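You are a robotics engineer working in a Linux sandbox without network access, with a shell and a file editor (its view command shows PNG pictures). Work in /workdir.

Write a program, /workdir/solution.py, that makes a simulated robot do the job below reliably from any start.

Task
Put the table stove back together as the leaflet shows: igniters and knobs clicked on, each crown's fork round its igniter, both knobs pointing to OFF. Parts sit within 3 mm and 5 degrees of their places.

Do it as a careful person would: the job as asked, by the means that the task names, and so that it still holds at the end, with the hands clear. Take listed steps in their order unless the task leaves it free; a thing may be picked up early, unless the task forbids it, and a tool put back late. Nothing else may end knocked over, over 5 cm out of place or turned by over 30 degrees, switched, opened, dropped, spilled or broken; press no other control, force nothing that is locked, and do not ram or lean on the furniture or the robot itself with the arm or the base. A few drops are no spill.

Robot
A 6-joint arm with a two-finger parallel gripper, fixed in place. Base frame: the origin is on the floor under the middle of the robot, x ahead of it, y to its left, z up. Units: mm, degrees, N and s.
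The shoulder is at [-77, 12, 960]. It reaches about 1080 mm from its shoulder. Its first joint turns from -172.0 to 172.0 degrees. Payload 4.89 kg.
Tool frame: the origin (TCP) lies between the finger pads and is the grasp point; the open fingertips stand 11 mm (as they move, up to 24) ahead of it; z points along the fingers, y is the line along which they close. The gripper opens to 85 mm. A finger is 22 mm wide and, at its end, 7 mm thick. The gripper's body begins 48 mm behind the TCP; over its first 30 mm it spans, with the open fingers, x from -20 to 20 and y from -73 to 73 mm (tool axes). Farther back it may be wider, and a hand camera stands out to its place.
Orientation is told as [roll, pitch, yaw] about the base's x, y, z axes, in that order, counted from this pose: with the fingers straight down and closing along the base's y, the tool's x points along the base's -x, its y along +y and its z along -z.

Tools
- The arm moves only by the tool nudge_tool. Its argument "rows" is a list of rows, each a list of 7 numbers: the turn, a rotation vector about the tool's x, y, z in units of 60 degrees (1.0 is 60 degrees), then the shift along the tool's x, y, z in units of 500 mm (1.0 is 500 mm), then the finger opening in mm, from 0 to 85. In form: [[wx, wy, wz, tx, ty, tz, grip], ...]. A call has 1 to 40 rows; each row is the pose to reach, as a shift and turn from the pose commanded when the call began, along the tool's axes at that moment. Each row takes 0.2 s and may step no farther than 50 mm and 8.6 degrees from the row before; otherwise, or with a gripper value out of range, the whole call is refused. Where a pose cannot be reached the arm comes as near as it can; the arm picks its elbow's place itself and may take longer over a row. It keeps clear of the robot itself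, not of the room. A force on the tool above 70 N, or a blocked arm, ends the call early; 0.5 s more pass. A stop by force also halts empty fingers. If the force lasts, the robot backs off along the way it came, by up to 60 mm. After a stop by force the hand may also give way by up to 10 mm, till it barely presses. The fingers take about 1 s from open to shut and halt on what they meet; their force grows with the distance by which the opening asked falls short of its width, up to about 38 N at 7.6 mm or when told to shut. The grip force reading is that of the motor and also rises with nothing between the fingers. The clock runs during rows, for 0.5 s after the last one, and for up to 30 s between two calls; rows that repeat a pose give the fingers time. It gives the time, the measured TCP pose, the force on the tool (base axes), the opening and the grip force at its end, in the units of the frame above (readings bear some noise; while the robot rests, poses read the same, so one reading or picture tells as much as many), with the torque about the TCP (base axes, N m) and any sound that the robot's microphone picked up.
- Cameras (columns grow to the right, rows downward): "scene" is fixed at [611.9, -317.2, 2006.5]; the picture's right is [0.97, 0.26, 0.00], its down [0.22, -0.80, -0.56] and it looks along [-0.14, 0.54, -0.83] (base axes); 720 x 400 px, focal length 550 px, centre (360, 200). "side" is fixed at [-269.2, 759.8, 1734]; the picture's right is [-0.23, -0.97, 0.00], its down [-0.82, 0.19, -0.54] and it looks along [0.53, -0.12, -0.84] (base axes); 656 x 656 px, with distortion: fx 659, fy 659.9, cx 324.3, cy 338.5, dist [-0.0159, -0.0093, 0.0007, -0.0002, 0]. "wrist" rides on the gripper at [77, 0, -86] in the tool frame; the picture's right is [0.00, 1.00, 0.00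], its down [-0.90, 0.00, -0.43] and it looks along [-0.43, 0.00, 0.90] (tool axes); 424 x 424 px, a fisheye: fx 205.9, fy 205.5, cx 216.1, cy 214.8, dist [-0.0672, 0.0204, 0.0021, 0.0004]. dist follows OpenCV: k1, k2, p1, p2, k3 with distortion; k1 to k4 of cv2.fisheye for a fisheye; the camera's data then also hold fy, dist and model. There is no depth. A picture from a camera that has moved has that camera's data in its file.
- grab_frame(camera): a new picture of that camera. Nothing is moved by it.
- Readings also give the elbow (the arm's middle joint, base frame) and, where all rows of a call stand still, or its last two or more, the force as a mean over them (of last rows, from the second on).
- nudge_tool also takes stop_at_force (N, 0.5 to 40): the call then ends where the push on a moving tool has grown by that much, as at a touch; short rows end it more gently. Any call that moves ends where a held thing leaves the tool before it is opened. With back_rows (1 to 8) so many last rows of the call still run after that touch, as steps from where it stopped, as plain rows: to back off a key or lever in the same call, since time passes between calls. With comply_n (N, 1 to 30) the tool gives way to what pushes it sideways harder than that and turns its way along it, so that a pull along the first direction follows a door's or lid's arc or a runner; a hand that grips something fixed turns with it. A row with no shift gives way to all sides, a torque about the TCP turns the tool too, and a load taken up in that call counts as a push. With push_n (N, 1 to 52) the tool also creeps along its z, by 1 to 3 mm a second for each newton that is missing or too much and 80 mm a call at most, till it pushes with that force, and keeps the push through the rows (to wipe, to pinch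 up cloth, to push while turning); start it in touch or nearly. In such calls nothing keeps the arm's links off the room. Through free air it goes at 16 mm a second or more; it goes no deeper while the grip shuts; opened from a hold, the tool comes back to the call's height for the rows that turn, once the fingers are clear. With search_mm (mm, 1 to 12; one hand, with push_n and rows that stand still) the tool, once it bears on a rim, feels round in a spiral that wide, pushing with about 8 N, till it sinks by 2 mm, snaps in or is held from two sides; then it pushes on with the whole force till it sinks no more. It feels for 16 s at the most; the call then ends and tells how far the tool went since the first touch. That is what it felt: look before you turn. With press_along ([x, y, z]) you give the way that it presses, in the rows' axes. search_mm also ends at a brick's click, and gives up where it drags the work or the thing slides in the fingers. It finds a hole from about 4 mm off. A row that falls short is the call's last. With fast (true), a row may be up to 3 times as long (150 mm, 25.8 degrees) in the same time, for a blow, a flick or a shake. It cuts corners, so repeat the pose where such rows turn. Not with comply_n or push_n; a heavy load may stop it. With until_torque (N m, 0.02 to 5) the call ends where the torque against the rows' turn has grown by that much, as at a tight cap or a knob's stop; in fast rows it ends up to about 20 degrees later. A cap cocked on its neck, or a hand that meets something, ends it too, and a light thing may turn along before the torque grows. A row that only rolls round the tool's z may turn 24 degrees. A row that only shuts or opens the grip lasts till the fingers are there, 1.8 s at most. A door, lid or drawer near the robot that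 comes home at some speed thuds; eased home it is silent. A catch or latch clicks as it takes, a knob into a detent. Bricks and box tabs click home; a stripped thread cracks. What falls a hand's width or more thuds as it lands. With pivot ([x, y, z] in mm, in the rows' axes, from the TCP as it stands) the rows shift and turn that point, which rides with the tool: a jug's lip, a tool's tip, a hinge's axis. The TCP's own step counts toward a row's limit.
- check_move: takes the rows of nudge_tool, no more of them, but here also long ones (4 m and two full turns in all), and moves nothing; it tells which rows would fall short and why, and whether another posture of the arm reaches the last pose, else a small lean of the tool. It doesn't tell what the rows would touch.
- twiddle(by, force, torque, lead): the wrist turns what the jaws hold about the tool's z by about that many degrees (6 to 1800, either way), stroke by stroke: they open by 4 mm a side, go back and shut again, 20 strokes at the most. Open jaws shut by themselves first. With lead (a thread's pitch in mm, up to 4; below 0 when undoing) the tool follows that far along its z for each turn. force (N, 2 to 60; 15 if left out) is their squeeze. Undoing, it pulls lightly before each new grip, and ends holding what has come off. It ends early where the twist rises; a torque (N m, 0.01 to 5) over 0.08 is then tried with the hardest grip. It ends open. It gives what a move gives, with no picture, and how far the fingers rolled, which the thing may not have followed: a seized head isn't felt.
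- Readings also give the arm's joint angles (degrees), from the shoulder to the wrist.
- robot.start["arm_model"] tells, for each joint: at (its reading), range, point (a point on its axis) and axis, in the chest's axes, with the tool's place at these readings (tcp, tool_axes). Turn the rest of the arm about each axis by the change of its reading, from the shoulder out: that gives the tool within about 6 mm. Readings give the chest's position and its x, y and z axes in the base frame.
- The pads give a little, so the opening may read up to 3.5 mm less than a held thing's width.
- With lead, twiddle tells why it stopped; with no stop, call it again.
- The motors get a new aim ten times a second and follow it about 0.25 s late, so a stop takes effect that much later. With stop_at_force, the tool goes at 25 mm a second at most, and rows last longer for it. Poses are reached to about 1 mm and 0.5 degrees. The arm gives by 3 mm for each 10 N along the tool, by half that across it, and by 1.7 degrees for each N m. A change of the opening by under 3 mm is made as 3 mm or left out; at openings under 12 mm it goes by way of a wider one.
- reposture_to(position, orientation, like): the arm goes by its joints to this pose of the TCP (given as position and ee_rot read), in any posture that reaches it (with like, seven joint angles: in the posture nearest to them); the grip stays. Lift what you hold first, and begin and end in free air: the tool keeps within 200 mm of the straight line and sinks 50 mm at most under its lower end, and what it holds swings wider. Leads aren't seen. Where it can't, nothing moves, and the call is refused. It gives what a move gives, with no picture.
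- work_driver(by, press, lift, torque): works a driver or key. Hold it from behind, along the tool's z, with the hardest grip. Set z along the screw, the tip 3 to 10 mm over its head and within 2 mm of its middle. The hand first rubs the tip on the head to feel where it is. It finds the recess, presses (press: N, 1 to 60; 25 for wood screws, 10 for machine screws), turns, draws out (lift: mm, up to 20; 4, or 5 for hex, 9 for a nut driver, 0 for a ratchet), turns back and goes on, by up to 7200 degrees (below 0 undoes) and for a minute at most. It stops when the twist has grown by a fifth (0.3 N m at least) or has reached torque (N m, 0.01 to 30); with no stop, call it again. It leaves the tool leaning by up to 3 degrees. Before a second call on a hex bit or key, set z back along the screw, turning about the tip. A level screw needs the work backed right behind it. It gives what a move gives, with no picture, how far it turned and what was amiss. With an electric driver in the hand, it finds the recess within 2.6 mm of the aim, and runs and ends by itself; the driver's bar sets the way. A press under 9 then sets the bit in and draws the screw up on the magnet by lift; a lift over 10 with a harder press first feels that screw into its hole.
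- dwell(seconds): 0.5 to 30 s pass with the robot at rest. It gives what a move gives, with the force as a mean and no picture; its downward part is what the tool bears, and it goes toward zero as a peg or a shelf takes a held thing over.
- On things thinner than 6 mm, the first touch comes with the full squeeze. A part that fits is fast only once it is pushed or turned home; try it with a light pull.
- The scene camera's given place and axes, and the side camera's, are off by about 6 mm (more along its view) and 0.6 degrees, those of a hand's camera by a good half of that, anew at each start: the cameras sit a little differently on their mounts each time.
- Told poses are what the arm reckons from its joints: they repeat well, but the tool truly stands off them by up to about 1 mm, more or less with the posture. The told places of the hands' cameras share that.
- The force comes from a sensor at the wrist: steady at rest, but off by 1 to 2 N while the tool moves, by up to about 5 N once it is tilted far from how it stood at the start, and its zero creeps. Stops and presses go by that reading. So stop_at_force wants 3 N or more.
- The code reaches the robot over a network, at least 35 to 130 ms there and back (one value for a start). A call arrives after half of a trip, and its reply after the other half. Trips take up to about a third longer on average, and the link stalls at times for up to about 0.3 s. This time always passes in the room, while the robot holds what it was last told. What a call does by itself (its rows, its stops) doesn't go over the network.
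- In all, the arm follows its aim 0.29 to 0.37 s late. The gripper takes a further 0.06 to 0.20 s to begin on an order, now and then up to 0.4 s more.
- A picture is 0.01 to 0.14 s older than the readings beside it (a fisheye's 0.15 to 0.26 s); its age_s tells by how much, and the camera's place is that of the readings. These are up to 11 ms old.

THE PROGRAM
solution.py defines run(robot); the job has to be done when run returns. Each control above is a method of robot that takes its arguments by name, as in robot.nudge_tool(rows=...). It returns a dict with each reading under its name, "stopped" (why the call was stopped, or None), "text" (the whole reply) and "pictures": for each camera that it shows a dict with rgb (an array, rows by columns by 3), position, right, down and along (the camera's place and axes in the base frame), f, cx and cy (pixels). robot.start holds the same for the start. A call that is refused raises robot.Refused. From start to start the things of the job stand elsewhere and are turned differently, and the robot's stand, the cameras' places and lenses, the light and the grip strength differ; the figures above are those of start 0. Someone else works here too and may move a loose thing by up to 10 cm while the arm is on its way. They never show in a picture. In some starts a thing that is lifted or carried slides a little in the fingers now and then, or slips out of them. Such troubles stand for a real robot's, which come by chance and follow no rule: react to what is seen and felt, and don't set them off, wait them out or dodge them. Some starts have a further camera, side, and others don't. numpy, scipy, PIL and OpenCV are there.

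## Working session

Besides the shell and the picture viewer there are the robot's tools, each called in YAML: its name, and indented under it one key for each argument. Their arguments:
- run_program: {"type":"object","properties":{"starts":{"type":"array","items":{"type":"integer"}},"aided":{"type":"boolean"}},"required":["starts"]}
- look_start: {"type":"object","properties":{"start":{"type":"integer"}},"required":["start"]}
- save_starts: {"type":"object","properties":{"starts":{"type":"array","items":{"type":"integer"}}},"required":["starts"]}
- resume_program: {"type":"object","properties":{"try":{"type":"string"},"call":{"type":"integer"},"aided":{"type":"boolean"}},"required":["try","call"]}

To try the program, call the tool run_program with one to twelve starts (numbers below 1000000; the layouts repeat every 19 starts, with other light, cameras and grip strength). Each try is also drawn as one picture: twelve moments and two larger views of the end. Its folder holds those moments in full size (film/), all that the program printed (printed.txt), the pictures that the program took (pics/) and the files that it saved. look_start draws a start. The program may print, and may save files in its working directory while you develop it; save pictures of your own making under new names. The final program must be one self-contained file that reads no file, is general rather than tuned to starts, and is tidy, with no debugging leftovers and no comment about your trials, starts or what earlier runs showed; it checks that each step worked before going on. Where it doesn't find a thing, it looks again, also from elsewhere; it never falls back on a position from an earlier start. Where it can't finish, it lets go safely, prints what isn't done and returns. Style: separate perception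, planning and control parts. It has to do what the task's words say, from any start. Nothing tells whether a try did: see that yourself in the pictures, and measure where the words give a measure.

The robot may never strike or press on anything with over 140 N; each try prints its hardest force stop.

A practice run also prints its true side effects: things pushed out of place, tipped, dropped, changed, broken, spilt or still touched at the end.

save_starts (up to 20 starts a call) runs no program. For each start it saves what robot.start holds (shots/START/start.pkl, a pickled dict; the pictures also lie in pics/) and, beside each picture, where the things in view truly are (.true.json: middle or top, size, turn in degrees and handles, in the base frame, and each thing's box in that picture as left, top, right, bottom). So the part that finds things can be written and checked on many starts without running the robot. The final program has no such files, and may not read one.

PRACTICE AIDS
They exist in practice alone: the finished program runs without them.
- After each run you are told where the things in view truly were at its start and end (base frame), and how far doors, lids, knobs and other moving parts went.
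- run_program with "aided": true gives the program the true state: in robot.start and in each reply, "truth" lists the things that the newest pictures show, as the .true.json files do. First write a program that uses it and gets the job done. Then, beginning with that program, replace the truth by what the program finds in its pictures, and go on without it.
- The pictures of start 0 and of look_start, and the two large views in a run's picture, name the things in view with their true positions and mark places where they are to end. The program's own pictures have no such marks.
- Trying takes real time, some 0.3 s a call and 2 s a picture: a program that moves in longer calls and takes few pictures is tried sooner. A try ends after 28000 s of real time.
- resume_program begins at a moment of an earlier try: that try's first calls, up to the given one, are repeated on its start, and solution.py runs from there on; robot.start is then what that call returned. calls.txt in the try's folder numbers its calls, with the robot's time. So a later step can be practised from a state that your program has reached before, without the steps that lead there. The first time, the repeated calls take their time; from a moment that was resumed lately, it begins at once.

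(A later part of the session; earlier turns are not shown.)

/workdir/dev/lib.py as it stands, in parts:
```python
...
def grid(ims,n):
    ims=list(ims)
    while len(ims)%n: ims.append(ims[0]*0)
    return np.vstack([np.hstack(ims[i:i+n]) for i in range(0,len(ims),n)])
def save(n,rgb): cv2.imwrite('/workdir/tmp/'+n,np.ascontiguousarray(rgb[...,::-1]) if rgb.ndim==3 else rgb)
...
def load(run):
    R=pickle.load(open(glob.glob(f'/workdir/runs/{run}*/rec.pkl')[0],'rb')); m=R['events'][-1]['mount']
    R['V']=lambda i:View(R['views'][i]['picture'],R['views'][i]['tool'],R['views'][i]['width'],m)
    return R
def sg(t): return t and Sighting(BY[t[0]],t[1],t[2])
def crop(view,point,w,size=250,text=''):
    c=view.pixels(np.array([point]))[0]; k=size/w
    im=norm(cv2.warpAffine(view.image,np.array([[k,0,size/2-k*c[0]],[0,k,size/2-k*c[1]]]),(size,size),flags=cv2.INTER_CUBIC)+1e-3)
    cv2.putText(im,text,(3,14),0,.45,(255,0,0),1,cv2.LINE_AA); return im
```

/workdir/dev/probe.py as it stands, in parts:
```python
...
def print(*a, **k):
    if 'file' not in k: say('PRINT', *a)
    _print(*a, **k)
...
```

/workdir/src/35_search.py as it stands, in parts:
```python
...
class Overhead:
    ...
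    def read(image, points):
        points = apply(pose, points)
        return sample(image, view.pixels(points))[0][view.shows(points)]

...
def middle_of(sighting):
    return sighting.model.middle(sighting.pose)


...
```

run_program:
  starts: [64,68,67,57,59,61]
  aided: true

```text
start 64: the program ran to its end; ended at 1291 s after 615 calls; force stops 0; side effects: none; picture: runs/017_start64/film.png
truly, at the start (base frame, mm): table stove middle [387.0, 472.0, 778.0], turned -45.0 degrees; drip ring middle [44.0, 709.0, 754.0], turned -45.0 degrees; mixer tube middle [154.0, 621.0, 761.0], turned -45.0 degrees; large burner crown middle [205.0, 672.0, 758.0], turned -45.0 degrees; large burner cap middle [315.0, 762.0, 756.0], turned 65.0 degrees; pan support middle [192.0, 863.0, 777.0], turned 42.0 degrees; drip ring middle [615.0, 86.0, 754.0], turned -162.0 degrees; mixer tube middle [496.0, 244.0, 761.0], turned 112.0 degrees; small burner crown middle [585.0, 288.0, 758.0], turned -45.0 degrees; small burner cap middle [656.0, 443.0, 752.0], turned 110.0 degrees; pan support middle [827.0, 322.0, 775.0], turned -139.0 degrees; igniter middle [260.0, 660.0, 753.0], turned 45.0 degrees; stove knob middle [109.0, 542.0, 761.0], turned 99.0 degrees; igniter middle [685.0, 383.0, 753.0], turned 5.0 degrees; stove knob middle [476.0, 168.0, 761.0], turned -148.0 degrees; blue drying board middle [653.0, 229.0, 748.0], turned -45.0 degrees
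truly, at the end (base frame, mm): table stove middle [387.0, 472.0, 778.0], turned -45.0 degrees; drip ring middle [483.0, 426.0, 806.0], turned -90.0 degrees; mixer tube middle [341.0, 568.0, 818.0], turned -38.0 degrees; large burner crown middle [337.0, 564.0, 827.0], turned -45.0 degrees; large burner cap middle [341.0, 568.0, 840.0], turned 65.0 degrees; pan support middle [192.0, 863.0, 777.0], turned 42.0 degrees; drip ring middle [341.0, 568.0, 806.0], turned -100.0 degrees; mixer tube middle [483.0, 426.0, 818.0], turned 174.0 degrees; small burner crown middle [477.0, 420.0, 827.0], turned -45.0 degrees; small burner cap middle [656.0, 443.0, 752.0], turned 110.0 degrees; pan support middle [827.0, 322.0, 775.0], turned -139.0 degrees; igniter middle [457.0, 401.0, 819.0], turned -104.0 degrees; stove knob middle [109.0, 542.0, 761.0], turned 99.0 degrees; igniter middle [316.0, 542.0, 819.0], turned 67.0 degrees; stove knob middle [476.0, 168.0, 761.0], turned -148.0 degrees; table stove leaflet middle [636.0, 698.0, 873.0], turned -45.0 degrees
truly, parts that move: door lever turns from 0 (shut) to 40 (open) degrees: -0 at the start, -0 to -0 on the way, -0 at the end
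large burner's igniter: it would not go in
Stopped, as no large cap was found. Not fitted: large burner's cap, small burner's cap, large burner's pan support, small burner's pan support, large burner's knob, small burner's knob.

start 68: the program ran to its end; ended at 1131 s after 546 calls; force stops 0; side effects: none; picture: runs/017_start68/film.png
truly, at the start (base frame, mm): table stove middle [529.0, 543.0, 778.0], turned -45.0 degrees; drip ring middle [186.0, 780.0, 754.0], turned -45.0 degrees; mixer tube middle [295.0, 692.0, 761.0], turned -45.0 degrees; large burner crown middle [346.0, 743.0, 758.0], turned -45.0 degrees; large burner cap middle [442.0, 838.0, 756.0], turned -45.0 degrees; pan support middle [308.0, 902.0, 777.0], turned -45.0 degrees; drip ring middle [737.0, 184.0, 754.0], turned -124.0 degrees; mixer tube middle [677.0, 310.0, 761.0], turned -45.0 degrees; small burner crown middle [726.0, 359.0, 758.0], turned -45.0 degrees; small burner cap middle [815.0, 429.0, 756.0], turned -112.0 degrees; pan support middle [921.0, 320.0, 777.0], turned -107.0 degrees; igniter middle [399.0, 788.0, 762.0], turned -45.0 degrees; stove knob middle [247.0, 651.0, 761.0], turned -80.0 degrees; igniter middle [782.0, 492.0, 751.0], turned 173.0 degrees; stove knob middle [616.0, 258.0, 761.0], turned -145.0 degrees; grey drying board middle [285.0, 808.0, 748.0], turned -45.0 degrees
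truly, at the end (base frame, mm): table stove middle [528.0, 543.0, 778.0], turned -45.0 degrees; drip ring middle [623.0, 497.0, 806.0], turned -77.0 degrees; mixer tube middle [624.0, 497.0, 818.0], turned -75.0 degrees; large burner crown middle [478.0, 634.0, 827.0], turned -45.0 degrees; large burner cap middle [483.0, 638.0, 840.0], turned -58.0 degrees; pan support middle [624.0, 498.0, 829.0], turned -45.0 degrees; drip ring middle [483.0, 638.0, 806.0], turned -75.0 degrees; mixer tube middle [482.0, 638.0, 818.0], turned -70.0 degrees; small burner crown middle [618.0, 491.0, 827.0], turned -45.0 degrees; small burner cap middle [625.0, 497.0, 840.0], turned -97.0 degrees; pan support middle [482.0, 638.0, 829.0], turned -45.0 degrees; igniter middle [457.0, 612.0, 819.0], turned -59.0 degrees; stove knob middle [395.0, 551.0, 814.0], turned -45.0 degrees; igniter middle [598.0, 471.0, 819.0], turned -104.0 degrees; stove knob middle [537.0, 410.0, 814.0], turned -45.0 degrees; blue drying board middle [794.0, 299.0, 748.0], turned -45.0 degrees
large burner's mixer tube: the mixer tube is no longer where it was seen
The stove is assembled.

start 67: the program ran to its end; ended at 1037 s after 475 calls; force stops 0; side effects: none; picture: runs/017_start67/film.png
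truly, at the start (base frame, mm): table stove middle [485.0, 523.0, 778.0], turned 50.0 degrees; drip ring middle [151.0, 745.0, 754.0], turned -45.0 degrees; mixer tube middle [241.0, 654.0, 761.0], turned 79.0 degrees; large burner crown middle [311.0, 707.0, 758.0], turned -45.0 degrees; large burner cap middle [431.0, 810.0, 756.0], turned 135.0 degrees; pan support middle [273.0, 867.0, 777.0], turned -45.0 degrees; drip ring middle [717.0, 187.0, 754.0], turned -41.0 degrees; mixer tube middle [561.0, 296.0, 753.0], turned -166.0 degrees; small burner crown middle [691.0, 323.0, 758.0], turned -45.0 degrees; small burner cap middle [763.0, 450.0, 756.0], turned -9.0 degrees; pan support middle [902.0, 394.0, 775.0], turned 35.0 degrees; igniter middle [315.0, 605.0, 745.0], turned -113.0 degrees; stove knob middle [206.0, 593.0, 761.0], turned -72.0 degrees; igniter middle [738.0, 378.0, 762.0], turned -45.0 degrees; stove knob middle [558.0, 212.0, 759.0], turned -129.0 degrees; grey drying board middle [250.0, 773.0, 748.0], turned -45.0 degrees
truly, at the end (base frame, mm): table stove middle [485.0, 523.0, 778.0], turned 50.0 degrees; drip ring middle [522.0, 622.0, 806.0], turned -85.0 degrees; mixer tube middle [394.0, 470.0, 818.0], turned -63.0 degrees; large burner crown middle [398.0, 465.0, 827.0], turned 50.0 degrees; large burner cap middle [394.0, 469.0, 840.0], turned 95.0 degrees; pan support middle [522.0, 623.0, 829.0], turned -40.0 degrees; drip ring middle [394.0, 469.0, 806.0], turned -4.0 degrees; mixer tube middle [522.0, 623.0, 818.0], turned 102.0 degrees; small burner crown middle [529.0, 616.0, 827.0], turned 49.0 degrees; small burner cap middle [522.0, 622.0, 840.0], turned -20.0 degrees; pan support middle [394.0, 469.0, 829.0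], turned 49.0 degrees; igniter middle [550.0, 599.0, 819.0], turned 80.0 degrees; stove knob middle [488.0, 390.0, 814.0], turned 50.0 degrees; igniter middle [421.0, 446.0, 819.0], turned -85.0 degrees; stove knob middle [616.0, 543.0, 814.0], turned 50.0 degrees; table stove leaflet middle [787.0, 749.0, 873.0], turned -47.0 degrees
The stove is assembled.

start 57: the program ran to its end; ended at 1203 s after 573 calls; force stops 0; side effects: none; picture: runs/017_start57/film.png
truly, at the start (base frame, mm): table stove middle [317.0, 543.0, 778.0], turned -45.0 degrees; drip ring middle [-26.0, 780.0, 754.0], turned -45.0 degrees; mixer tube middle [106.0, 676.0, 761.0], turned 9.0 degrees; large burner crown middle [134.0, 742.0, 758.0], turned -45.0 degrees; large burner cap middle [230.0, 838.0, 756.0], turned -45.0 degrees; pan support middle [96.0, 902.0, 777.0], turned -45.0 degrees; drip ring middle [578.0, 191.0, 754.0], turned -128.0 degrees; mixer tube middle [465.0, 310.0, 761.0], turned -45.0 degrees; small burner crown middle [514.0, 359.0, 758.0], turned -45.0 degrees; small burner cap middle [644.0, 409.0, 756.0], turned 135.0 degrees; pan support middle [741.0, 309.0, 776.0], turned -56.0 degrees; igniter middle [152.0, 822.0, 753.0], turned 41.0 degrees; stove knob middle [12.0, 637.0, 761.0], turned 21.0 degrees; igniter middle [562.0, 438.0, 753.0], turned -52.0 degrees; stove knob middle [345.0, 286.0, 753.0], turned -41.0 degrees; grey drying board middle [73.0, 808.0, 748.0], turned -45.0 degrees
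truly, at the end (base frame, mm): table stove middle [317.0, 543.0, 778.0], turned -45.0 degrees; drip ring middle [412.0, 498.0, 806.0], turned -75.0 degrees; mixer tube middle [270.0, 639.0, 818.0], turned -37.0 degrees; large burner crown middle [266.0, 634.0, 827.0], turned -45.0 degrees; large burner cap middle [271.0, 639.0, 840.0], turned -45.0 degrees; pan support middle [412.0, 498.0, 829.0], turned -45.0 degrees; drip ring middle [271.0, 638.0, 806.0], turned -89.0 degrees; mixer tube middle [412.0, 497.0, 818.0], turned -66.0 degrees; small burner crown middle [406.0, 491.0, 827.0], turned -46.0 degrees; small burner cap middle [412.0, 497.0, 840.0], turned 149.0 degrees; pan support middle [271.0, 638.0, 829.0], turned -45.0 degrees; igniter middle [387.0, 471.0, 819.0], turned -125.0 degrees; stove knob middle [184.0, 552.0, 814.0], turned -45.0 degrees; igniter middle [245.0, 613.0, 819.0], turned -147.0 degrees; stove knob middle [325.0, 410.0, 814.0], turned -45.0 degrees; blue drying board middle [582.0, 299.0, 748.0], turned -45.0 degrees
large burner's drip ring: the drip ring is no longer where it was seen
The stove is assembled.

start 59: the program ran to its end; ended at 1191 s after 525 calls; force stops 0; side effects: none; picture: runs/017_start59/film.png
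truly, at the start (base frame, mm): table stove middle [423.0, 437.0, 778.0], turned -45.0 degrees; drip ring middle [80.0, 674.0, 754.0], turned -45.0 degrees; mixer tube middle [190.0, 585.0, 761.0], turned -45.0 degrees; large burner crown middle [240.0, 636.0, 758.0], turned -45.0 degrees; large burner cap middle [336.0, 732.0, 756.0], turned -45.0 degrees; pan support middle [202.0, 796.0, 777.0], turned -45.0 degrees; drip ring middle [629.0, 80.0, 754.0], turned -146.0 degrees; mixer tube middle [559.0, 221.0, 761.0], turned -146.0 degrees; small burner crown middle [620.0, 252.0, 758.0], turned -45.0 degrees; small burner cap middle [722.0, 301.0, 756.0], turned -131.0 degrees; pan support middle [868.0, 264.0, 775.0], turned -46.0 degrees; igniter middle [214.0, 552.0, 753.0], turned -14.0 degrees; stove knob middle [141.0, 544.0, 761.0], turned -80.0 degrees; igniter middle [680.0, 412.0, 745.0], turned 93.0 degrees; stove knob middle [671.0, 213.0, 761.0], turned -1.0 degrees; grey drying board middle [179.0, 702.0, 748.0], turned -45.0 degrees
truly, at the end (base frame, mm): table stove middle [423.0, 437.0, 778.0], turned -45.0 degrees; drip ring middle [518.0, 390.0, 806.0], turned -90.0 degrees; mixer tube middle [518.0, 391.0, 818.0], turned -84.0 degrees; large burner crown middle [373.0, 529.0, 827.0], turned -45.0 degrees; large burner cap middle [377.0, 532.0, 840.0], turned -60.0 degrees; pan support middle [518.0, 390.0, 829.0], turned -45.0 degrees; drip ring middle [377.0, 532.0, 806.0], turned -105.0 degrees; mixer tube middle [377.0, 532.0, 818.0], turned -37.0 degrees; small burner crown middle [512.0, 385.0, 827.0], turned -45.0 degrees; small burner cap middle [519.0, 391.0, 840.0], turned -116.0 degrees; pan support middle [378.0, 532.0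, 829.0], turned -45.0 degrees; igniter middle [351.0, 507.0, 819.0], turned -160.0 degrees; stove knob middle [431.0, 304.0, 814.0], turned -45.0 degrees; igniter middle [493.0, 365.0, 819.0], turned -144.0 degrees; stove knob middle [290.0, 445.0, 814.0], turned -45.0 degrees; blue drying board middle [688.0, 193.0, 748.0], turned -45.0 degrees
small burner's igniter: the fingers have met something beside the igniter
small burner's igniter: the fingers have not closed on the igniter
large burner's drip ring: the drip ring is no longer where it was seen
The stove is assembled.

start 61: the program ran to its end; ended at 986 s after 456 calls; force stops 0; side effects: none; picture: runs/017_start61/film.png
truly, at the start (base frame, mm): table stove middle [529.0, 543.0, 778.0], turned -45.0 degrees; drip ring middle [186.0, 780.0, 754.0], turned -45.0 degrees; mixer tube middle [258.0, 842.0, 761.0], turned 75.0 degrees; large burner crown middle [360.0, 736.0, 758.0], turned -140.0 degrees; large burner cap middle [414.0, 811.0, 756.0], turned -139.0 degrees; pan support middle [371.0, 962.0, 777.0], turned 134.0 degrees; drip ring middle [766.0, 200.0, 754.0], turned -45.0 degrees; mixer tube middle [564.0, 286.0, 753.0], turned -40.0 degrees; small burner crown middle [701.0, 312.0, 758.0], turned 111.0 degrees; small burner cap middle [809.0, 441.0, 756.0], turned -139.0 degrees; pan support middle [956.0, 321.0, 776.0], turned 116.0 degrees; igniter middle [501.0, 815.0, 750.0], turned -11.0 degrees; stove knob middle [239.0, 602.0, 759.0], turned -116.0 degrees; igniter middle [840.0, 480.0, 753.0], turned -25.0 degrees; stove knob middle [631.0, 232.0, 761.0], turned 74.0 degrees
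truly, at the end (base frame, mm): table stove middle [528.0, 539.0, 778.0], turned -44.0 degrees; drip ring middle [186.0, 780.0, 754.0], turned -45.0 degrees; mixer tube middle [258.0, 842.0, 761.0], turned 75.0 degrees; large burner crown middle [360.0, 736.0, 758.0], turned -140.0 degrees; large burner cap middle [414.0, 811.0, 756.0], turned -139.0 degrees; pan support middle [371.0, 962.0, 777.0], turned 134.0 degrees; drip ring middle [766.0, 200.0, 754.0], turned -45.0 degrees; mixer tube middle [564.0, 286.0, 753.0], turned -40.0 degrees; small burner crown middle [701.0, 312.0, 758.0], turned 111.0 degrees; small burner cap middle [809.0, 441.0, 756.0], turned -139.0 degrees; pan support middle [956.0, 321.0, 776.0], turned 116.0 degrees; igniter middle [501.0, 815.0, 750.0], turned -11.0 degrees; stove knob middle [239.0, 602.0, 759.0], turned -116.0 degrees; igniter middle [455.0, 608.0, 820.0], turned -164.0 degrees; stove knob middle [631.0, 232.0, 761.0], turned 74.0 degrees; grey drying board middle [285.0, 808.0, 748.0], turned -45.0 degrees
large burner's igniter: it would not go in
small burner's igniter: the fingers have met something beside the igniter
small burner's igniter: the fingers have met something beside the igniter
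small burner's igniter: the fingers have met something beside the igniter
small burner's igniter: the fingers have met something beside the igniter
small burner's igniter: the fingers have met something beside the igniter
small burner's igniter: the fingers have met something beside the igniter
small burner's igniter: the fingers have met something beside the igniter
small burner's igniter: the fingers have met something beside the igniter
small burner's igniter: the fingers have met something beside the igniter
small burner's igniter: the fingers have met something beside the igniter
small burner's igniter: the fingers have met something beside the igniter
small burner's igniter: the fingers have not closed on the igniter
small burner's igniter: the igniter is no longer where it was seen
small burner's igniter: the fingers have met something beside the igniter
Stopped, as the small burner's igniter could not be fitted. Not fitted: small burner's igniter, large burner's drip ring, small burner's drip ring, large burner's mixer tube, small burner's mixer tube, large burner's crown, small burner's crown, large burner's cap, small burner's cap, large burner's pan support, small burner's pan support, large burner's knob, small burner's knob.
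```

```bash
cd /workdir; cut -c1-260 runs/017_start64/log.txt | head -60; echo ...; grep -n "=====" runs/017_start64/log.txt
```

```text
[18 t31] stove [387.9 472.5 800.1   0.    0.  -45. ] mount [ 3.9 -0.5  3.2 -0.2  0.  -0.1]
[28 t44] survey 0 25
[28 t44] ===== large burner's igniter
[35 t65] examine [12, 13] hint 0.63 igniter at [270.1 149.6 -46.6] tilt 90 score 0.49 ERR [-0.4  4.2  0.5] truetilt 90 axisdot -4.3
[35 t65] plan seats=False cost 2.5 graspcost 0.0 open 23 lean 0 posture [624.1  75.9] took 0.1
[43 t84] picked 10.9
[47 t94]    call {'stop_at_force': 3} [ -0.5 -81.9  25.3] F [-0.2, -0.9, 0.9] w 10.9 stopped in row 9: F
[49 t99] put down igniter at [  1.8 -81.4   5.3] tilt 90 score 1.00 ERR [  71.6 -246.3   52.4] truetilt 90 axisdot -194.0
[53 t106] examine [15, 16] hint 1.00 igniter at [ -1.4 -85.5   5.5] tilt 90 score 0.21 ERR [-1.6 -2.9  0.5] truetilt 90 axisdot 0.4
[61 t120] darkness 0.53
[61 t120] darkness 0.62
[61 t120] ends igniter at [  3.1 -84.7   5.5] tilt 90 score 0.21 ERR [ 2.1 -5.5  0.5] truetilt 90 axisdot -4.9
[61 t120] plan seats=False cost 6.5 graspcost 0.0 open 23 lean 55 posture [443.6 -37.3] took 1.8
[69 t134] picked 10.9
[74 t144]    call {'stop_at_force': 3} [   0.  -101.    39.3] F [0.4, -1.3, 0.6] w 10.9 stopped in row 4: F
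[76 t148] put down igniter at [  0.1 -82.3  21.1] tilt 0 score 1.00 ERR [ 1.8 -1.7 16.2] truetilt 90
[81 t158] examine [20, 21] hint 1.00 NONE [  0.2 -82.3  18.9]
[88 t175] examine [22, 23, 24] hint 1.00 igniter at [  2.1 -82.7  14.8] tilt 0 score 0.24 ERR [ 0.9 -1.4 -0.2] truetilt 180
[88 t175] plan seats=True cost 0.6 graspcost 0.3 open 27 lean 8 posture [356.6   4.3] took 2.0
[94 t190] picked 10.9
[98 t195] hold 26 moved [-3.2  0.2 -1.1] [-0.1  0.   0.1] igniter at [-100.4    1.5   34.8] tilt 0 score 1.00 ERR [1.9 2.6 1.9] truetilt 179
[98 t195] stovefit True [-0.3  0.1  0.2  0.  -0.   0. ]
[100 t196]    call {'stop_at_force': 4} [-99.6  -5.1  52.1] F [-0.2, -0.9, 0.0] w 10.9 stopped in row 5: F
[101 t198]    call {'stop_at_force': 24} [-99.2  -4.4  42.4] F [-0.1, -1.2, 0.4] w 10.9 stopped in row 15: F
[102 t201]    call {'push_n': 28, 'search_mm': 3} [-100.8   -8.7   28.7] F [0.2, -0.7, 1.9] w 10.9 the tool went since the first touch: [-3.8, -2.1, -13.7] | stopped in row 2: it sank and bears again, or is held from two sides; the commanded pose is now the me
[107 t213] hold 27 moved [-6.5 -0.  -1.5] [-0.  14.5  0. ] igniter at [-100.2    6.8   36.1] tilt 14 score 1.00 ERR [ 8.6  8.5 -5.7] truetilt 175
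[107 t213] stovefit True [ 0.2 -0.1  0.2  0.  -0.  -0.1]
[110 t217]    call {'stop_at_force': 24} [-100.3  -17.5   26.3] F [-1.1, -2.7, 0.4] w 10.9 stopped in row 15: F
[111 t220]    call {'push_n': 28, 'search_mm': 3} [-98.3 -24.7  26.3] F [3.6, -4.3, 8.1] w 10.9 the tool went since the first touch: [-3.8, -6.9, -0.1]
[116 t238] hold 28 moved [-0.  0.  0.] [-0.  0. -0.] igniter at [-102.1   -1.4   30.1] tilt 0 score 1.00 ERR [ 9.7  9.9 -4.5] truetilt 160
[116 t238] stovefit True [-0.3 -0.2  0.1  0.  -0.  -0. ]
[119 t242]    call {'stop_at_force': 24} [-97.4 -15.8  26.3] F [-0.1, -1.8, 0.7] w 10.9 stopped in row 14: F
[120 t245]    call {'push_n': 28, 'search_mm': 3} [-97.6 -24.   26.4] F [3.1, -1.6, 5.7] w 10.9 the tool went since the first touch: [-6.1, -5.9, 0.0]
[125 t260] hold 29 moved [ 0. -0. -0.] [ 0. -0.  0.] igniter at [-101.1   -2.3   29.5] tilt 0 score 1.00 ERR [ 9.4  9.7 -3.9] truetilt 160
[125 t260] stovefit True [ 0.4 -0.4  0.   0.  -0.  -0.1]
[128 t263]    call {'stop_at_force': 24} [-101.8  -17.1   26. ] F [0.0, -1.6, 0.4] w 10.9 stopped in row 15: F
[129 t267]    call {'push_n': 28, 'search_mm': 3} [-97.5 -22.4  26.4] F [1.1, -0.5, 1.7] w 10.9 the tool went since the first touch: [-0.9, -6.8, 0.0] | stopped in row 2: it sank and bears again, or is held from two sides; the commanded pose is now the measure
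[134 t281] hold 30 moved [ 0.  0. -0.] [ 0.  0. -0.] igniter at [-99.6  -0.2  33.4] tilt 0 score 1.00 ERR [10.   9.7 -5. ] truetilt 160
[134 t281] stovefit True [-0.2  0.3 -0.   0.  -0.   0. ]
[137 t284]    call {'stop_at_force': 24} [-101.5  -15.1   26.3] F [0.2, -2.4, 0.6] w 10.9 stopped in row 15: F
[138 t288]    call {'push_n': 28, 'search_mm': 3} [-97.5 -16.7  26.3] F [0.2, -0.3, 1.2] w 10.9 the tool went since the first touch: [2.0, -3.9, 0.1] | stopped in row 2: it sank and bears again, or is held from two sides; the commanded pose is now the measured
[143 t302] hold 31 moved [ 0.  0. -0.] [-0. -0. -0.] igniter at [-100.4   -0.7   33.5] tilt 0 score 1.00 ERR [ 9.2  9.2 -5. ] truetilt 160
[143 t302] stovefit True [ 0.1 -0.2  0.   0.  -0.  -0. ]
[146 t305]    call {'stop_at_force': 24} [-98.4 -17.5  26.2] F [-0.1, -2.4, 1.9] w 10.9 stopped in row 15: F
[147 t309]    call {'push_n': 28, 'search_mm': 3} [-102.3  -18.    26.3] F [0.2, -2.2, 1.4] w 10.9 the tool went since the first touch: [-2.9, 1.7, 0.0] | stopped in row 2: it sank and bears again, or is held from two sides; the commanded pose is now the measu
[148 t321] inserted False [-2.7 -1.7 13.7]
[148 t321] PRINT large burner's igniter: it would not go in
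[154 t332] put down igniter at [ -0.2 -81.3   8.9] tilt 0 score 1.00 ERR [  22.6 -118.8  -29.5] truetilt 160
[159 t341] examine [32, 33] hint 1.00 igniter at [  -5.4 -120.8   14.7] tilt 0 score 0.19 ERR [-12.   -4.   10.3] truetilt 90
[163 t348] examine [34, 35] hint 0.19 igniter at [   4.1 -112.9    5.7] tilt 90 score 0.24 ERR [ 0.3 -5.2  1.2] truetilt 90 axisdot 3.6
[163 t348] plan seats=False cost 4.0 graspcost 0.2 open 23 lean 12 posture [415.8   5.5] took 0.9
[170 t361] picked 10.9
[174 t367]    call {'stop_at_force': 3} [  2.  -82.   26.8] F [-0.2, 0.2, 1.0] w 10.9 stopped in row 7: F
[176 t372] put down igniter at [  1.9 -82.    5. ] tilt 90 score 1.00 ERR [20.7 18.2  0.5] truetilt 90 axisdot -7.5
[180 t379] examine [37, 38] hint 1.00 igniter at [  7.2 -80.1   5.5] tilt 90 score 0.25 ERR [1.7 0.7 1. ] truetilt 90 axisdot -1.1
[189 t397] darkness 0.80
[189 t397] darkness 0.36
[189 t397] ends igniter at [  7.2 -80.1   5.5] tilt 90 score 0.25 ERR [1.7 0.7 1. ] truetilt 90 axisdot -1.1
[189 t397] plan seats=False cost 6.5 graspcost 0.0 open 23 lean 55 posture [457.2 -35.6] took 1.5
[198 t416] picked 11.2
...
3:[28 t44] ===== large burner's igniter
72:[229 t474] ===== small burner's igniter
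96:[310 t636] ===== large burner's drip ring
105:[335 t703] ===== small burner's drip ring
114:[360 t770] ===== large burner's mixer tube
123:[383 t814] ===== small burner's mixer tube
132:[406 t860] ===== large burner's crown
141:[430 t922] ===== small burner's crown
150:[454 t978] ===== large burner's cap
```

```bash
cd /workdir && awk '/===== large burner.s cap/,0' runs/017_start64/log.txt | cut -c1-260 | head -70
```

```text
[454 t978] ===== large burner's cap
[461 t989] examine [100, 101] hint 0.82 large cap at [-255.8  152.7  -45.3] tilt 0 score 0.63 ERR [ 0.4 -0.5 -1.2] truetilt 0
[461 t989] plan seats=True cost 0.3 graspcost 0.0 open 74 lean 0 posture [694.2  -1.9] took 1.0
[469 t1007] picked 57.1
[473 t1012] hold 103 moved [ 0. -0. -0.] [ 0. -0.  0.] large cap at [-100.    34.6   50.8] tilt 0 score 1.00 ERR [ 0.7 -0.2 -1.1] truetilt 1
[473 t1012] stovefit True [-0.1 -0.3 -0.   0.  -0.  -0. ]
[475 t1014]    call {'stop_at_force': 4} [-99.7  34.8  58.2] F [-0.4, 0.6, 0.4] w 57.1 stopped in row 8: F
[475 t1016] inserted True [ 0.2  0.1 -0.4]
[481 t1026] NOT SEATED large cap at [-100.6   34.9   39.6] tilt 4 score 0.52 ERR [ 0.3  0.3 -0.3] truetilt 0
[485 t1032] examine [106, 107] hint 1.00 NONE [-100.    35.    39.2]
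[491 t1044] examine [108, 109, 110] hint 1.00 NONE [-100.    35.    39.2]
[498 t1057] examine [111, 112] hint 0.37 NONE [202.2 168.4 -47.3]
[504 t1073] examine [113, 114] hint 0.29 NONE [ 271.1 -145.8  -52.8]
[514 t1090] survey 0 9
[521 t1108] examine [120, 121] hint 0.38 NONE [202.8 168.2 -47.6]
[527 t1123] examine [122, 123] hint 0.30 NONE [ 271.9 -145.4  -52.5]
[556 t1160] survey 1 12
[563 t1183] examine [138, 139] hint 0.39 NONE [217.1 165.5 -54.7]
[569 t1198] examine [140, 141] hint 0.34 NONE [ 123.9 -259.7  -49.4]
[573 t1209] examine [142, 143] hint 0.34 NONE [  16.1 -258.8  -49.5]
[577 t1220] examine [144, 145] hint 0.29 NONE [ 277.3 -141.6  -48. ]
[607 t1261] survey 2 9
[614 t1286] examine [160, 161] hint 0.37 NONE [210.8 161.2 -47.6]
[614 t1286] PRINT Stopped, as no large cap was found. Not fitted: large burner's cap, small burner's cap, large burner's pan support, small burner's pan support, large burner's knob, small burner's knob.
```

```bash
cd /workdir && cut -c1-230 runs/017_start61/log.txt | grep -v stovefit | head -110
```

```text
[18 t30] stove [528.6 542.5 799.2   0.    0.  -45. ] mount [-1.8 -1.5 -2.1 -0.1 -0.1 -0.1]
[28 t44] survey 0 27
[28 t44] ===== large burner's igniter
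[32 t62] examine [12, 13] hint 0.58 igniter at [263.2 179.  -46.5] tilt 90 score 0.58 ERR [ 1.3  2.9 -0.3] truetilt 90 axisdot -3.2
[32 t62] plan seats=False cost 5.1 graspcost 0.2 open 23 lean 12 posture [765.7  44.3] took 0.2
[39 t77] picked 10.8
[43 t84]    call {'stop_at_force': 3} [ -2.5 -81.6  27.8] F [0.6, -0.3, 0.9] w 10.8 stopped in row 8: F
[45 t90] put down igniter at [  1.4 -81.3   5.7] tilt 90 score 1.00 ERR [ -28.9 -331.    54.9] truetilt 67 axisdot -192.0
[49 t96] examine [15, 16] hint 1.00 igniter at [ -2.2 -81.6   5.4] tilt 90 score 0.28 ERR [ 0.4  0.3 -0.4] truetilt 90 axisdot 0.1
[57 t112] darkness 0.57
[57 t112] darkness 0.57
[57 t112] ends igniter at [  2.3 -81.2   5.4] tilt 90 score 0.28 ERR [ 3.8 -2.6 -0.4] truetilt 90 axisdot -4.6
[57 t112] plan seats=False cost 6.6 graspcost 0.0 open 23 lean 50 posture [572.9 -48.6] took 1.9
[65 t126] picked 10.8
[70 t136]    call {'stop_at_force': 3} [  -0.  -101.9   35.5] F [-0.2, 1.1, 2.7] w 10.4 stopped in row 6: F
[72 t140] put down igniter at [  0.1 -82.1  19.5] tilt 0 score 1.00 ERR [ 1.7 -1.7 13.8] truetilt 90
[77 t150] examine [20, 21] hint 1.00 igniter at [ -1.8 -81.5  14.7] tilt 0 score 0.28 ERR [-1.2  2.1 -0.1] truetilt 180
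[77 t150] plan seats=True cost 0.6 graspcost 0.3 open 27 lean 8 posture [498.1   7.7] took 1.8
[83 t163] picked 10.8
[87 t168] hold 23 moved [-0.9 -0.2 -0.4] [ 0.2  5.5 -0.1] igniter at [-99.3  -0.4  34.2] tilt 6 score 1.00 ERR [1.2 0.4 3.4] truetilt 178
[89 t169]    call {'stop_at_force': 4} [-100.5   -4.4   56.6] F [-0.2, 0.1, 1.4] w 10.4 stopped in row 4: F
[90 t170]    call {'push_n': 10, 'search_mm': 4} [-107.8   -8.7   47. ] F [0.4, 0.1, 2.8] w 10.4 the tool went since the first touch: [-8.0, 2.5, -9.5] | stopped in row 2: it sank and bears again, or is held from two sides; the co
[91 t180]    call {'stop_at_force': 24} [-107.8   -9.    46.9] F [0.3, 0.2, 4.0] w 10.4 stopped in row 10: F
[92 t183]    call {'push_n': 28, 'search_mm': 3} [-111.5  -18.9   41.7] F [-1.1, -3.4, 9.2] w 10.8 the tool went since the first touch: [-10.0, -4.7, -5.5]
[97 t204] hold 24 moved [ 0. -0.  0.] [ 0.  0. -0.] igniter at [-100.6   -0.6   31.4] tilt 0 score 1.00 ERR [1.2 0.1 2.7] truetilt 180
[99 t205]    call {'stop_at_force': 4} [-100.4   -4.8   55.4] F [0.0, 0.5, 1.7] w 10.8 stopped in row 4: F
[100 t206]    call {'push_n': 10, 'search_mm': 4} [-95.3 -11.2  41.5] F [0.3, 0.2, 1.7] w 10.8 the tool went since the first touch: [-0.8, -8.0, -14.1] | stopped in row 2: it sank and bears again, or is held from two sides; the co
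[101 t216]    call {'stop_at_force': 24} [-95.3 -11.2  41.5] F [-0.2, 0.1, 3.7] w 10.8 stopped in row 10: F
[102 t219]    call {'push_n': 28, 'search_mm': 3} [-95.6 -13.9  39.2] F [3.1, 3.4, 7.0] w 10.8 the tool went since the first touch: [-2.0, -1.9, -2.0]
[107 t242] hold 25 moved [-0.  0. -0.] [ 0.  0. -0.] igniter at [-99.6  -3.   30. ] tilt 1 score 1.00 ERR [2.1 1.8 0.4] truetilt 160
[109 t243]    call {'stop_at_force': 4} [-98.6  -3.9  50.8] F [-0.1, -0.2, 1.3] w 10.8 stopped in row 7: F
[110 t245]    call {'stop_at_force': 24} [-98.5  -2.1  49.8] F [-0.2, -0.5, 1.6] w 10.8 stopped in row 11: F
[111 t247]    call {'push_n': 28, 'search_mm': 3} [-95.2  -7.3  37.3] F [-0.3, -1.1, 4.7] w 10.8 the tool went since the first touch: [-1.2, -5.7, -12.5] | stopped in row 2: it sank and bears again, or is held from two sides; the 
[116 t258] hold 26 moved [-0.  0. -0.] [ 0.  0. -0.] igniter at [-99.9   0.2  32.9] tilt 0 score 1.00 ERR [ 3.3  2.2 -0.8] truetilt 150
[118 t260]    call {'stop_at_force': 4} [-101.8   -6.8   42.1] F [-0.4, -0.1, 1.7] w 10.8 stopped in row 9: F
[119 t262]    call {'stop_at_force': 24} [-103.3   -9.1   37.2] F [-3.3, -2.6, 2.4] w 10.8 stopped in row 11: F
[120 t265]    call {'push_n': 28, 'search_mm': 3} [-106.6  -16.3   35. ] F [0.5, -4.0, 8.1] w 10.8 the tool went since the first touch: [-7.7, -2.9, -2.3]
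[125 t283] hold 27 moved [ 0.4  0.1 -1.7] [-0.  16.1  0. ] igniter at [-100.6   -1.3   31.7] tilt 16 score 1.00 ERR [2.8 2.7 0. ] truetilt 139
[127 t284]    call {'stop_at_force': 4} [-101.9  -10.9   45. ] F [0.0, 0.6, 2.0] w 10.8 stopped in row 7: F
[128 t286]    call {'stop_at_force': 24} [-103.7  -13.8   37.4] F [-4.3, -1.6, 2.5] w 10.8 stopped in row 14: F
[129 t290]    call {'push_n': 28, 'search_mm': 3} [-111.8  -16.1   33.9] F [-1.0, -3.3, 8.5] w 10.8 the tool went since the first touch: [-7.2, 4.2, -2.8]
[134 t308] hold 28 moved [-1.5 -0.2 -0.8] [ 0.1 16.8 -0. ] igniter at [-100.3    0.8   32.4] tilt 17 score 1.00 ERR [4.5 3.8 1.8] truetilt 142
[136 t309]    call {'stop_at_force': 4} [-100.5  -19.2   35.3] F [0.2, 1.2, 2.2] w 10.8 stopped in row 9: F
[137 t312]    call {'stop_at_force': 24} [-100.1  -19.7   33.7] F [-2.2, -1.5, 4.7] w 10.8 stopped in row 12: F
[138 t315]    call {'push_n': 28, 'search_mm': 3} [-100.8  -20.7   31.5] F [-5.0, 1.3, 8.7] w 10.8 the tool went since the first touch: [-1.2, 0.0, -2.0]
[139 t334] inserted False [ 0.6 -1.8 10.4]
[139 t334] PRINT large burner's igniter: it would not go in
[143 t338]    call {'stop_at_force': 3} [ -0.  -98.7  32. ] F [0.5, 1.8, 3.7] w 10.8 stopped in row 5: F
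[145 t343] put down igniter at [  0.3 -82.2  16.7] tilt 0 score 1.00 ERR [  16.5 -126.   -13.8] truetilt 142
[150 t353] examine [29, 30] hint 1.00 igniter at [  1.3 -72.2   1.9] tilt 91 score 0.34 ERR [ 3.3  2.4 -3.5] truetilt 90 axisdot -4.1
[150 t353] plan seats=False cost 21.6 graspcost 10.0 open 46 lean 0 posture [537.9 -83.2] took 1.0
[157 t368] picked 29.2
[161 t375]    call {'stop_at_force': 3} [  0.1 -81.6  25.2] F [0.0, -0.2, 0.7] w 29.2 stopped in row 8: F
[163 t380] put down igniter at [ -2.4 -81.8   5.1] tilt 90 score 1.00 ERR [-6.2 -1.8 -0.4] truetilt 90 axisdot -3.6
[167 t388] examine [32, 33] hint 1.00 igniter at [ -4.  -82.1   5.4] tilt 90 score 0.26 ERR [-3.5  2.2 -0.1] truetilt 90 axisdot -4.1
[176 t406] darkness 0.33
[176 t406] darkness 0.77
[176 t406] ends igniter at [  0.4 -81.5   5.4] tilt 90 score 0.26 ERR [ 0.  -0.6 -0.1] truetilt 90 axisdot -0.4
[176 t406] plan seats=False cost 6.6 graspcost 0.0 open 23 lean 50 posture [578.2 -47.2] took 1.8
[184 t421] picked 10.8
[189 t430]    call {'stop_at_force': 3} [   0.  -101.6   31.2] F [0.4, 1.2, 3.1] w 10.8 stopped in row 8: F
[191 t435] put down igniter at [ -0.  -82.3  15.1] tilt 0 score 1.00 ERR [-0.8 -0.8  9.7] truetilt 90
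[196 t445] examine [37, 38] hint 1.00 igniter at [  0.1 -83.1  14.7] tilt 0 score 0.37 ERR [-0.3 -1.5  0.3] truetilt 0
[196 t445] plan seats=True cost 0.6 graspcost 0.3 open 27 lean 8 posture [496.1   7.8] took 1.9
[202 t458] picked 10.8
[206 t463] hold 40 moved [0. 0. 0.] [-0. -0. -0.] igniter at [-100.3   -1.7   34. ] tilt 0 score 1.00 ERR [-0.6 -0.9 -0.5] truetilt 1
[208 t464]    call {'stop_at_force': 4} [-99.6  -2.   52.5] F [-0.3, 0.6, 0.6] w 10.8 stopped in row 6: F
[209 t466]    call {'stop_at_force': 24} [-99.8  -2.3  44.9] F [-0.2, 0.2, 3.5] w 10.8 heard: snap | stopped in row 15: F
[209 t469] inserted True [-0.  -0.3  0.1]
[215 t479] SEATED igniter at [-99.6  -0.8  19.6] tilt 0 score 0.60 ERR [ 0.5 -0.6 -1. ] truetilt 0
[215 t479] ===== small burner's igniter
[219 t488] examine [43, 44] hint 0.36 NONE [264.8 160.1 -39.9]
[223 t499] examine [45, 46] hint 0.36 NONE [ -62.  -221.6  -54.8]
[228 t512] examine [47, 48] hint 0.36 igniter at [-212.8  173.4  -45.1] tilt 0 score 0.30 ERR [-0.3  0.6  4.2] truetilt 67
[236 t528] examine [49, 50] hint 0.30 NONE [-212.8  173.4  -47.4]
[244 t542] examine [51, 52] hint 0.34 NONE [-210.2  168.3  -48.5]
[255 t559] survey 0 32
[260 t578] examine [58, 59] hint 0.38 NONE [-351.7  -86.8  -43.9]
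[265 t590] examine [60, 61] hint 0.36 NONE [-75.7  12.9   8.2]
[269 t600] examine [62, 63] hint 0.36 NONE [-211.5 -124.2  -43. ]
[277 t615] examine [64, 65] hint 0.36 NONE [-210.4  169.3  -50.1]
[285 t632] examine [66, 67] hint 0.36 igniter at [-210.2  172.6  -46.5] tilt 90 score 0.36 ERR [ 1.  -1.8  2.9] truetilt 67 axisdot 2.1
[293 t649] examine [68, 69] hint 0.36 NONE [-208.   172.1  -46.5]
[298 t660] examine [70, 71] hint 0.30 NONE [-46.6  11.7  12.4]
[302 t669] examine [72, 73] hint 0.30 igniter at [-120.8    7.6    5.6] tilt 90 score 0.21 ERR [ -8.4  20.3 -15. ] truetilt 0 axisdot -21.1
[302 t669] plan seats=False cost 10.8 graspcost 1.6 open 23 lean 14 posture [575.7  49.9] took 1.2
[307 t679]    call {'stop_at_force': 4} [-121.2    1.3   40.6] F [-0.6, 0.8, 2.5] w 22.8 stopped in row 6: F
[308 t682] PRINT small burner's igniter: the fingers have met something beside the igniter
[313 t691] examine [75, 76] hint 0.30 igniter at [-119.9    6.5    5.6] tilt 90 score 0.18 ERR [ -8.7  18.9 -15. ] truetilt 0 axisdot -20.0
[313 t691] plan seats=False cost 12.5 graspcost 1.6 open 23 lean 14 posture [574.8  52.7] took 1.2
[318 t702]    call {'stop_at_force': 4} [-119.8    0.8   40.7] F [-0.8, 1.0, 2.6] w 23.2 stopped in row 6: F
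[319 t705] PRINT small burner's igniter: the fingers have met something beside the igniter
[324 t714] examine [78, 79] hint 0.30 igniter at [-120.6    8.5    9.7] tilt 101 score 0.22 ERR [ -7.6  20.8 -10.9] truetilt 0 axisdot -23.3
[324 t714] plan seats=False cost 7.4 graspcost 1.6 open 23 lean 14 posture [577.4  51.3] took 1.3
[329 t724]    call {'stop_at_force': 4} [-117.1   -0.1   41.4] F [-1.0, 0.7, 2.9] w 22.8 stopped in row 7: F
[330 t727] PRINT small burner's igniter: the fingers have met something beside the igniter
[335 t736] examine [81, 82] hint 0.30 igniter at [-121.     7.9    5.6] tilt 90 score 0.23 ERR [ -8.4  20.7 -15. ] truetilt 0 axisdot -21.4
[335 t736] plan seats=False cost 11.3 graspcost 1.6 open 23 lean 14 posture [576.   49.7] took 1.4
[340 t746]    call {'stop_at_force': 4} [-121.5    0.9   40.2] F [-0.5, 0.5, 2.5] w 23.6 stopped in row 6: F
[341 t749] PRINT small burner's igniter: the fingers have met something beside the igniter
[346 t758] examine [84, 85] hint 0.30 igniter at [-120.9    7.8    5.6] tilt 90 score 0.21 ERR [ -8.4  20.5 -15. ] truetilt 0 axisdot -21.4
[346 t758] plan seats=False cost 12.2 graspcost 1.6 open 23 lean 14 posture [576.   51.1] took 1.3
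[351 t768]    call {'stop_at_force': 4} [-120.8    1.9   40.6] F [-0.7, 0.4, 2.1] w 22.8 stopped in row 6: F
[352 t771] PRINT small burner's igniter: the fingers have met something beside the igniter
[357 t780] examine [87, 88] hint 0.30 igniter at [-121.5    8.1    5.6] tilt 90 score 0.21 ERR [ -8.6  21.1 -15. ] truetilt 0 axisdot -21.9
[357 t780] plan seats=False cost 12.1 graspcost 1.6 open 23 lean 14 posture [576.3  49.6] took 1.4
[362 t790]    call {'stop_at_force': 4} [-122.1    1.3   40.4] F [-0.4, 0.2, 2.1] w 22.4 stopped in row 6: F
[363 t793] PRINT small burner's igniter: the fingers have met something beside the igniter
[368 t802] examine [90, 91] hint 0.30 igniter at [-120.8    7.5    5.6] tilt 90 score 0.22 ERR [ -8.5  20.3 -15. ] truetilt 0 axisdot -21.0
[368 t802] plan seats=False cost 12.7 graspcost 1.6 open 23 lean 14 posture [575.5  49.3] took 1.5
```

```bash
cd /workdir/dev && cat > t24.py <<'E'
exec(open('lib.py').read())
ims=[]
for run in ['017_start64','017_start61','017_start68','017_start57','017_start59','017_start67']:
    R=load(run)
    for e in R['events']:
        if e['kind']=='ends':
            for i in (e['last']-1,e['last']):
                v=R['V'](i); p=middle_of(sg(e['result']))
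                T=[t for t in R['views'][i]['truth'] if t['name']=='igniter']
                ims.append(crop(v,p,70,240,f"{run[-2:]} v{i}"))
save('a.png',grid(ims,6)); print(len(ims))
E
python3 t24.py
```

```text
22
```

View /workdir/tmp/a.png

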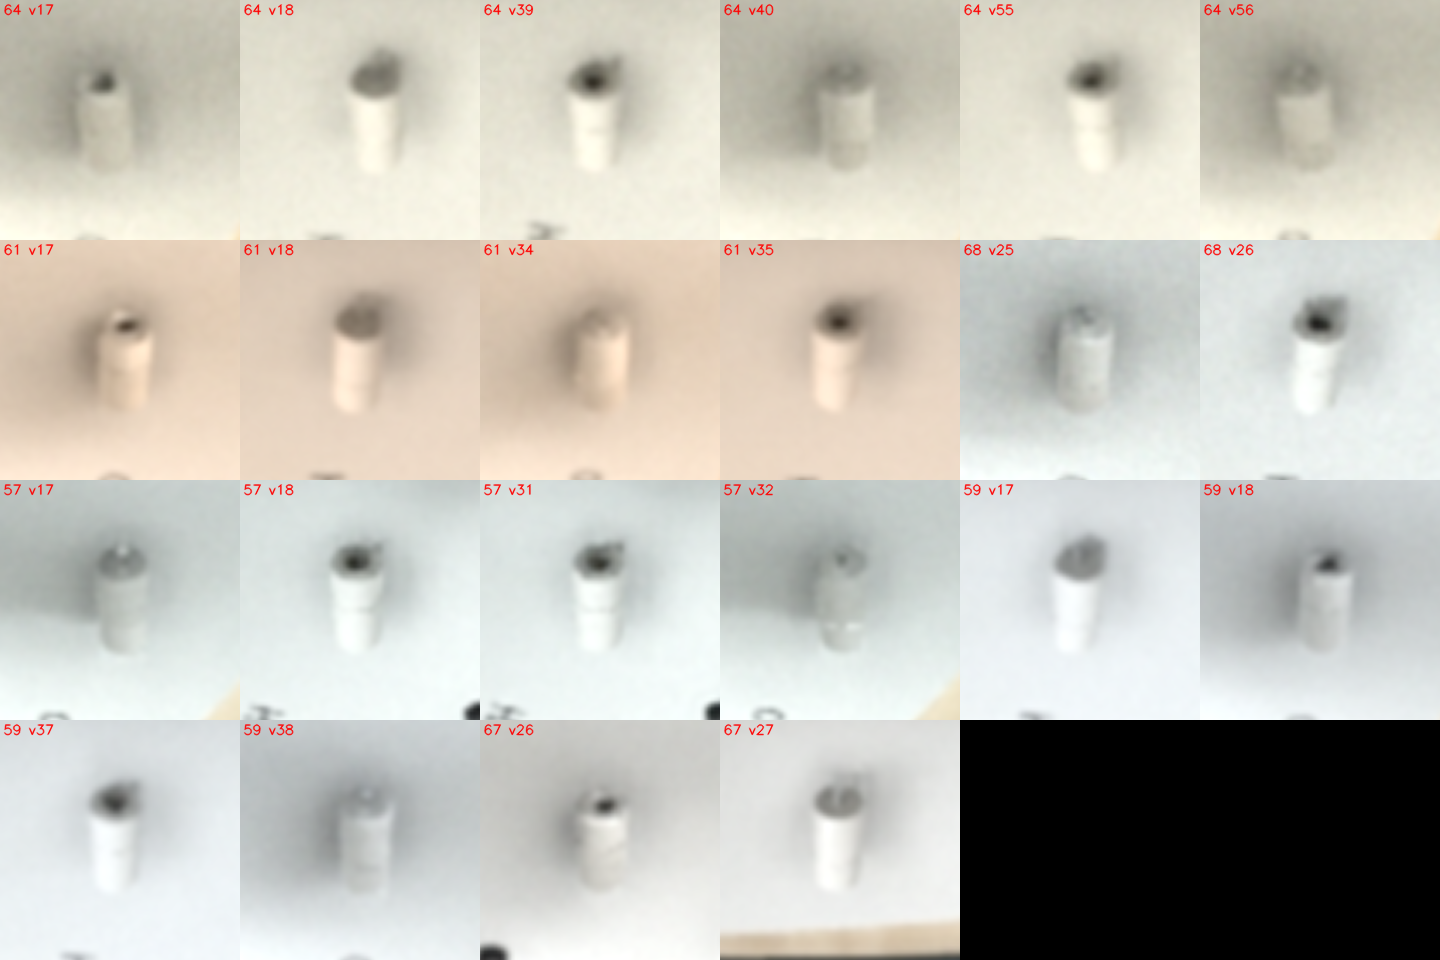

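```bash
cd /workdir/dev && cat > t25.py <<'E'
exec(open('lib.py').read())
ims=[]
R=load('017_start61')
for i in [47,48,49,50,51,52,64,65,66,67,68,69]:
    v=R['V'](i); T=[t for t in R['views'][i]['truth'] if t['name']=='igniter']
    ims.append(crop(v,np.array([501,815,750.]),90,240,f"v{i}"))
print(T)
save('a.png',grid(ims,6))
E
python3 t25.py
```

```text
[{'name': 'igniter', 'centre': [501.0, 815.0, 750.0], 'size': [11.0, 11.0, 29.0], 'yaw': -11.0, 'tilt': 67, 'foot_top_z': [738.0, 763.0]}, {'name': 'igniter', 'centre': [457.0, 613.0, 820.0], 'size': [11.0, 11.0, 29.0], 'yaw': -165.0, 'tilt': 0, 'foot_top_z': [805.0, 834.0]}]
```

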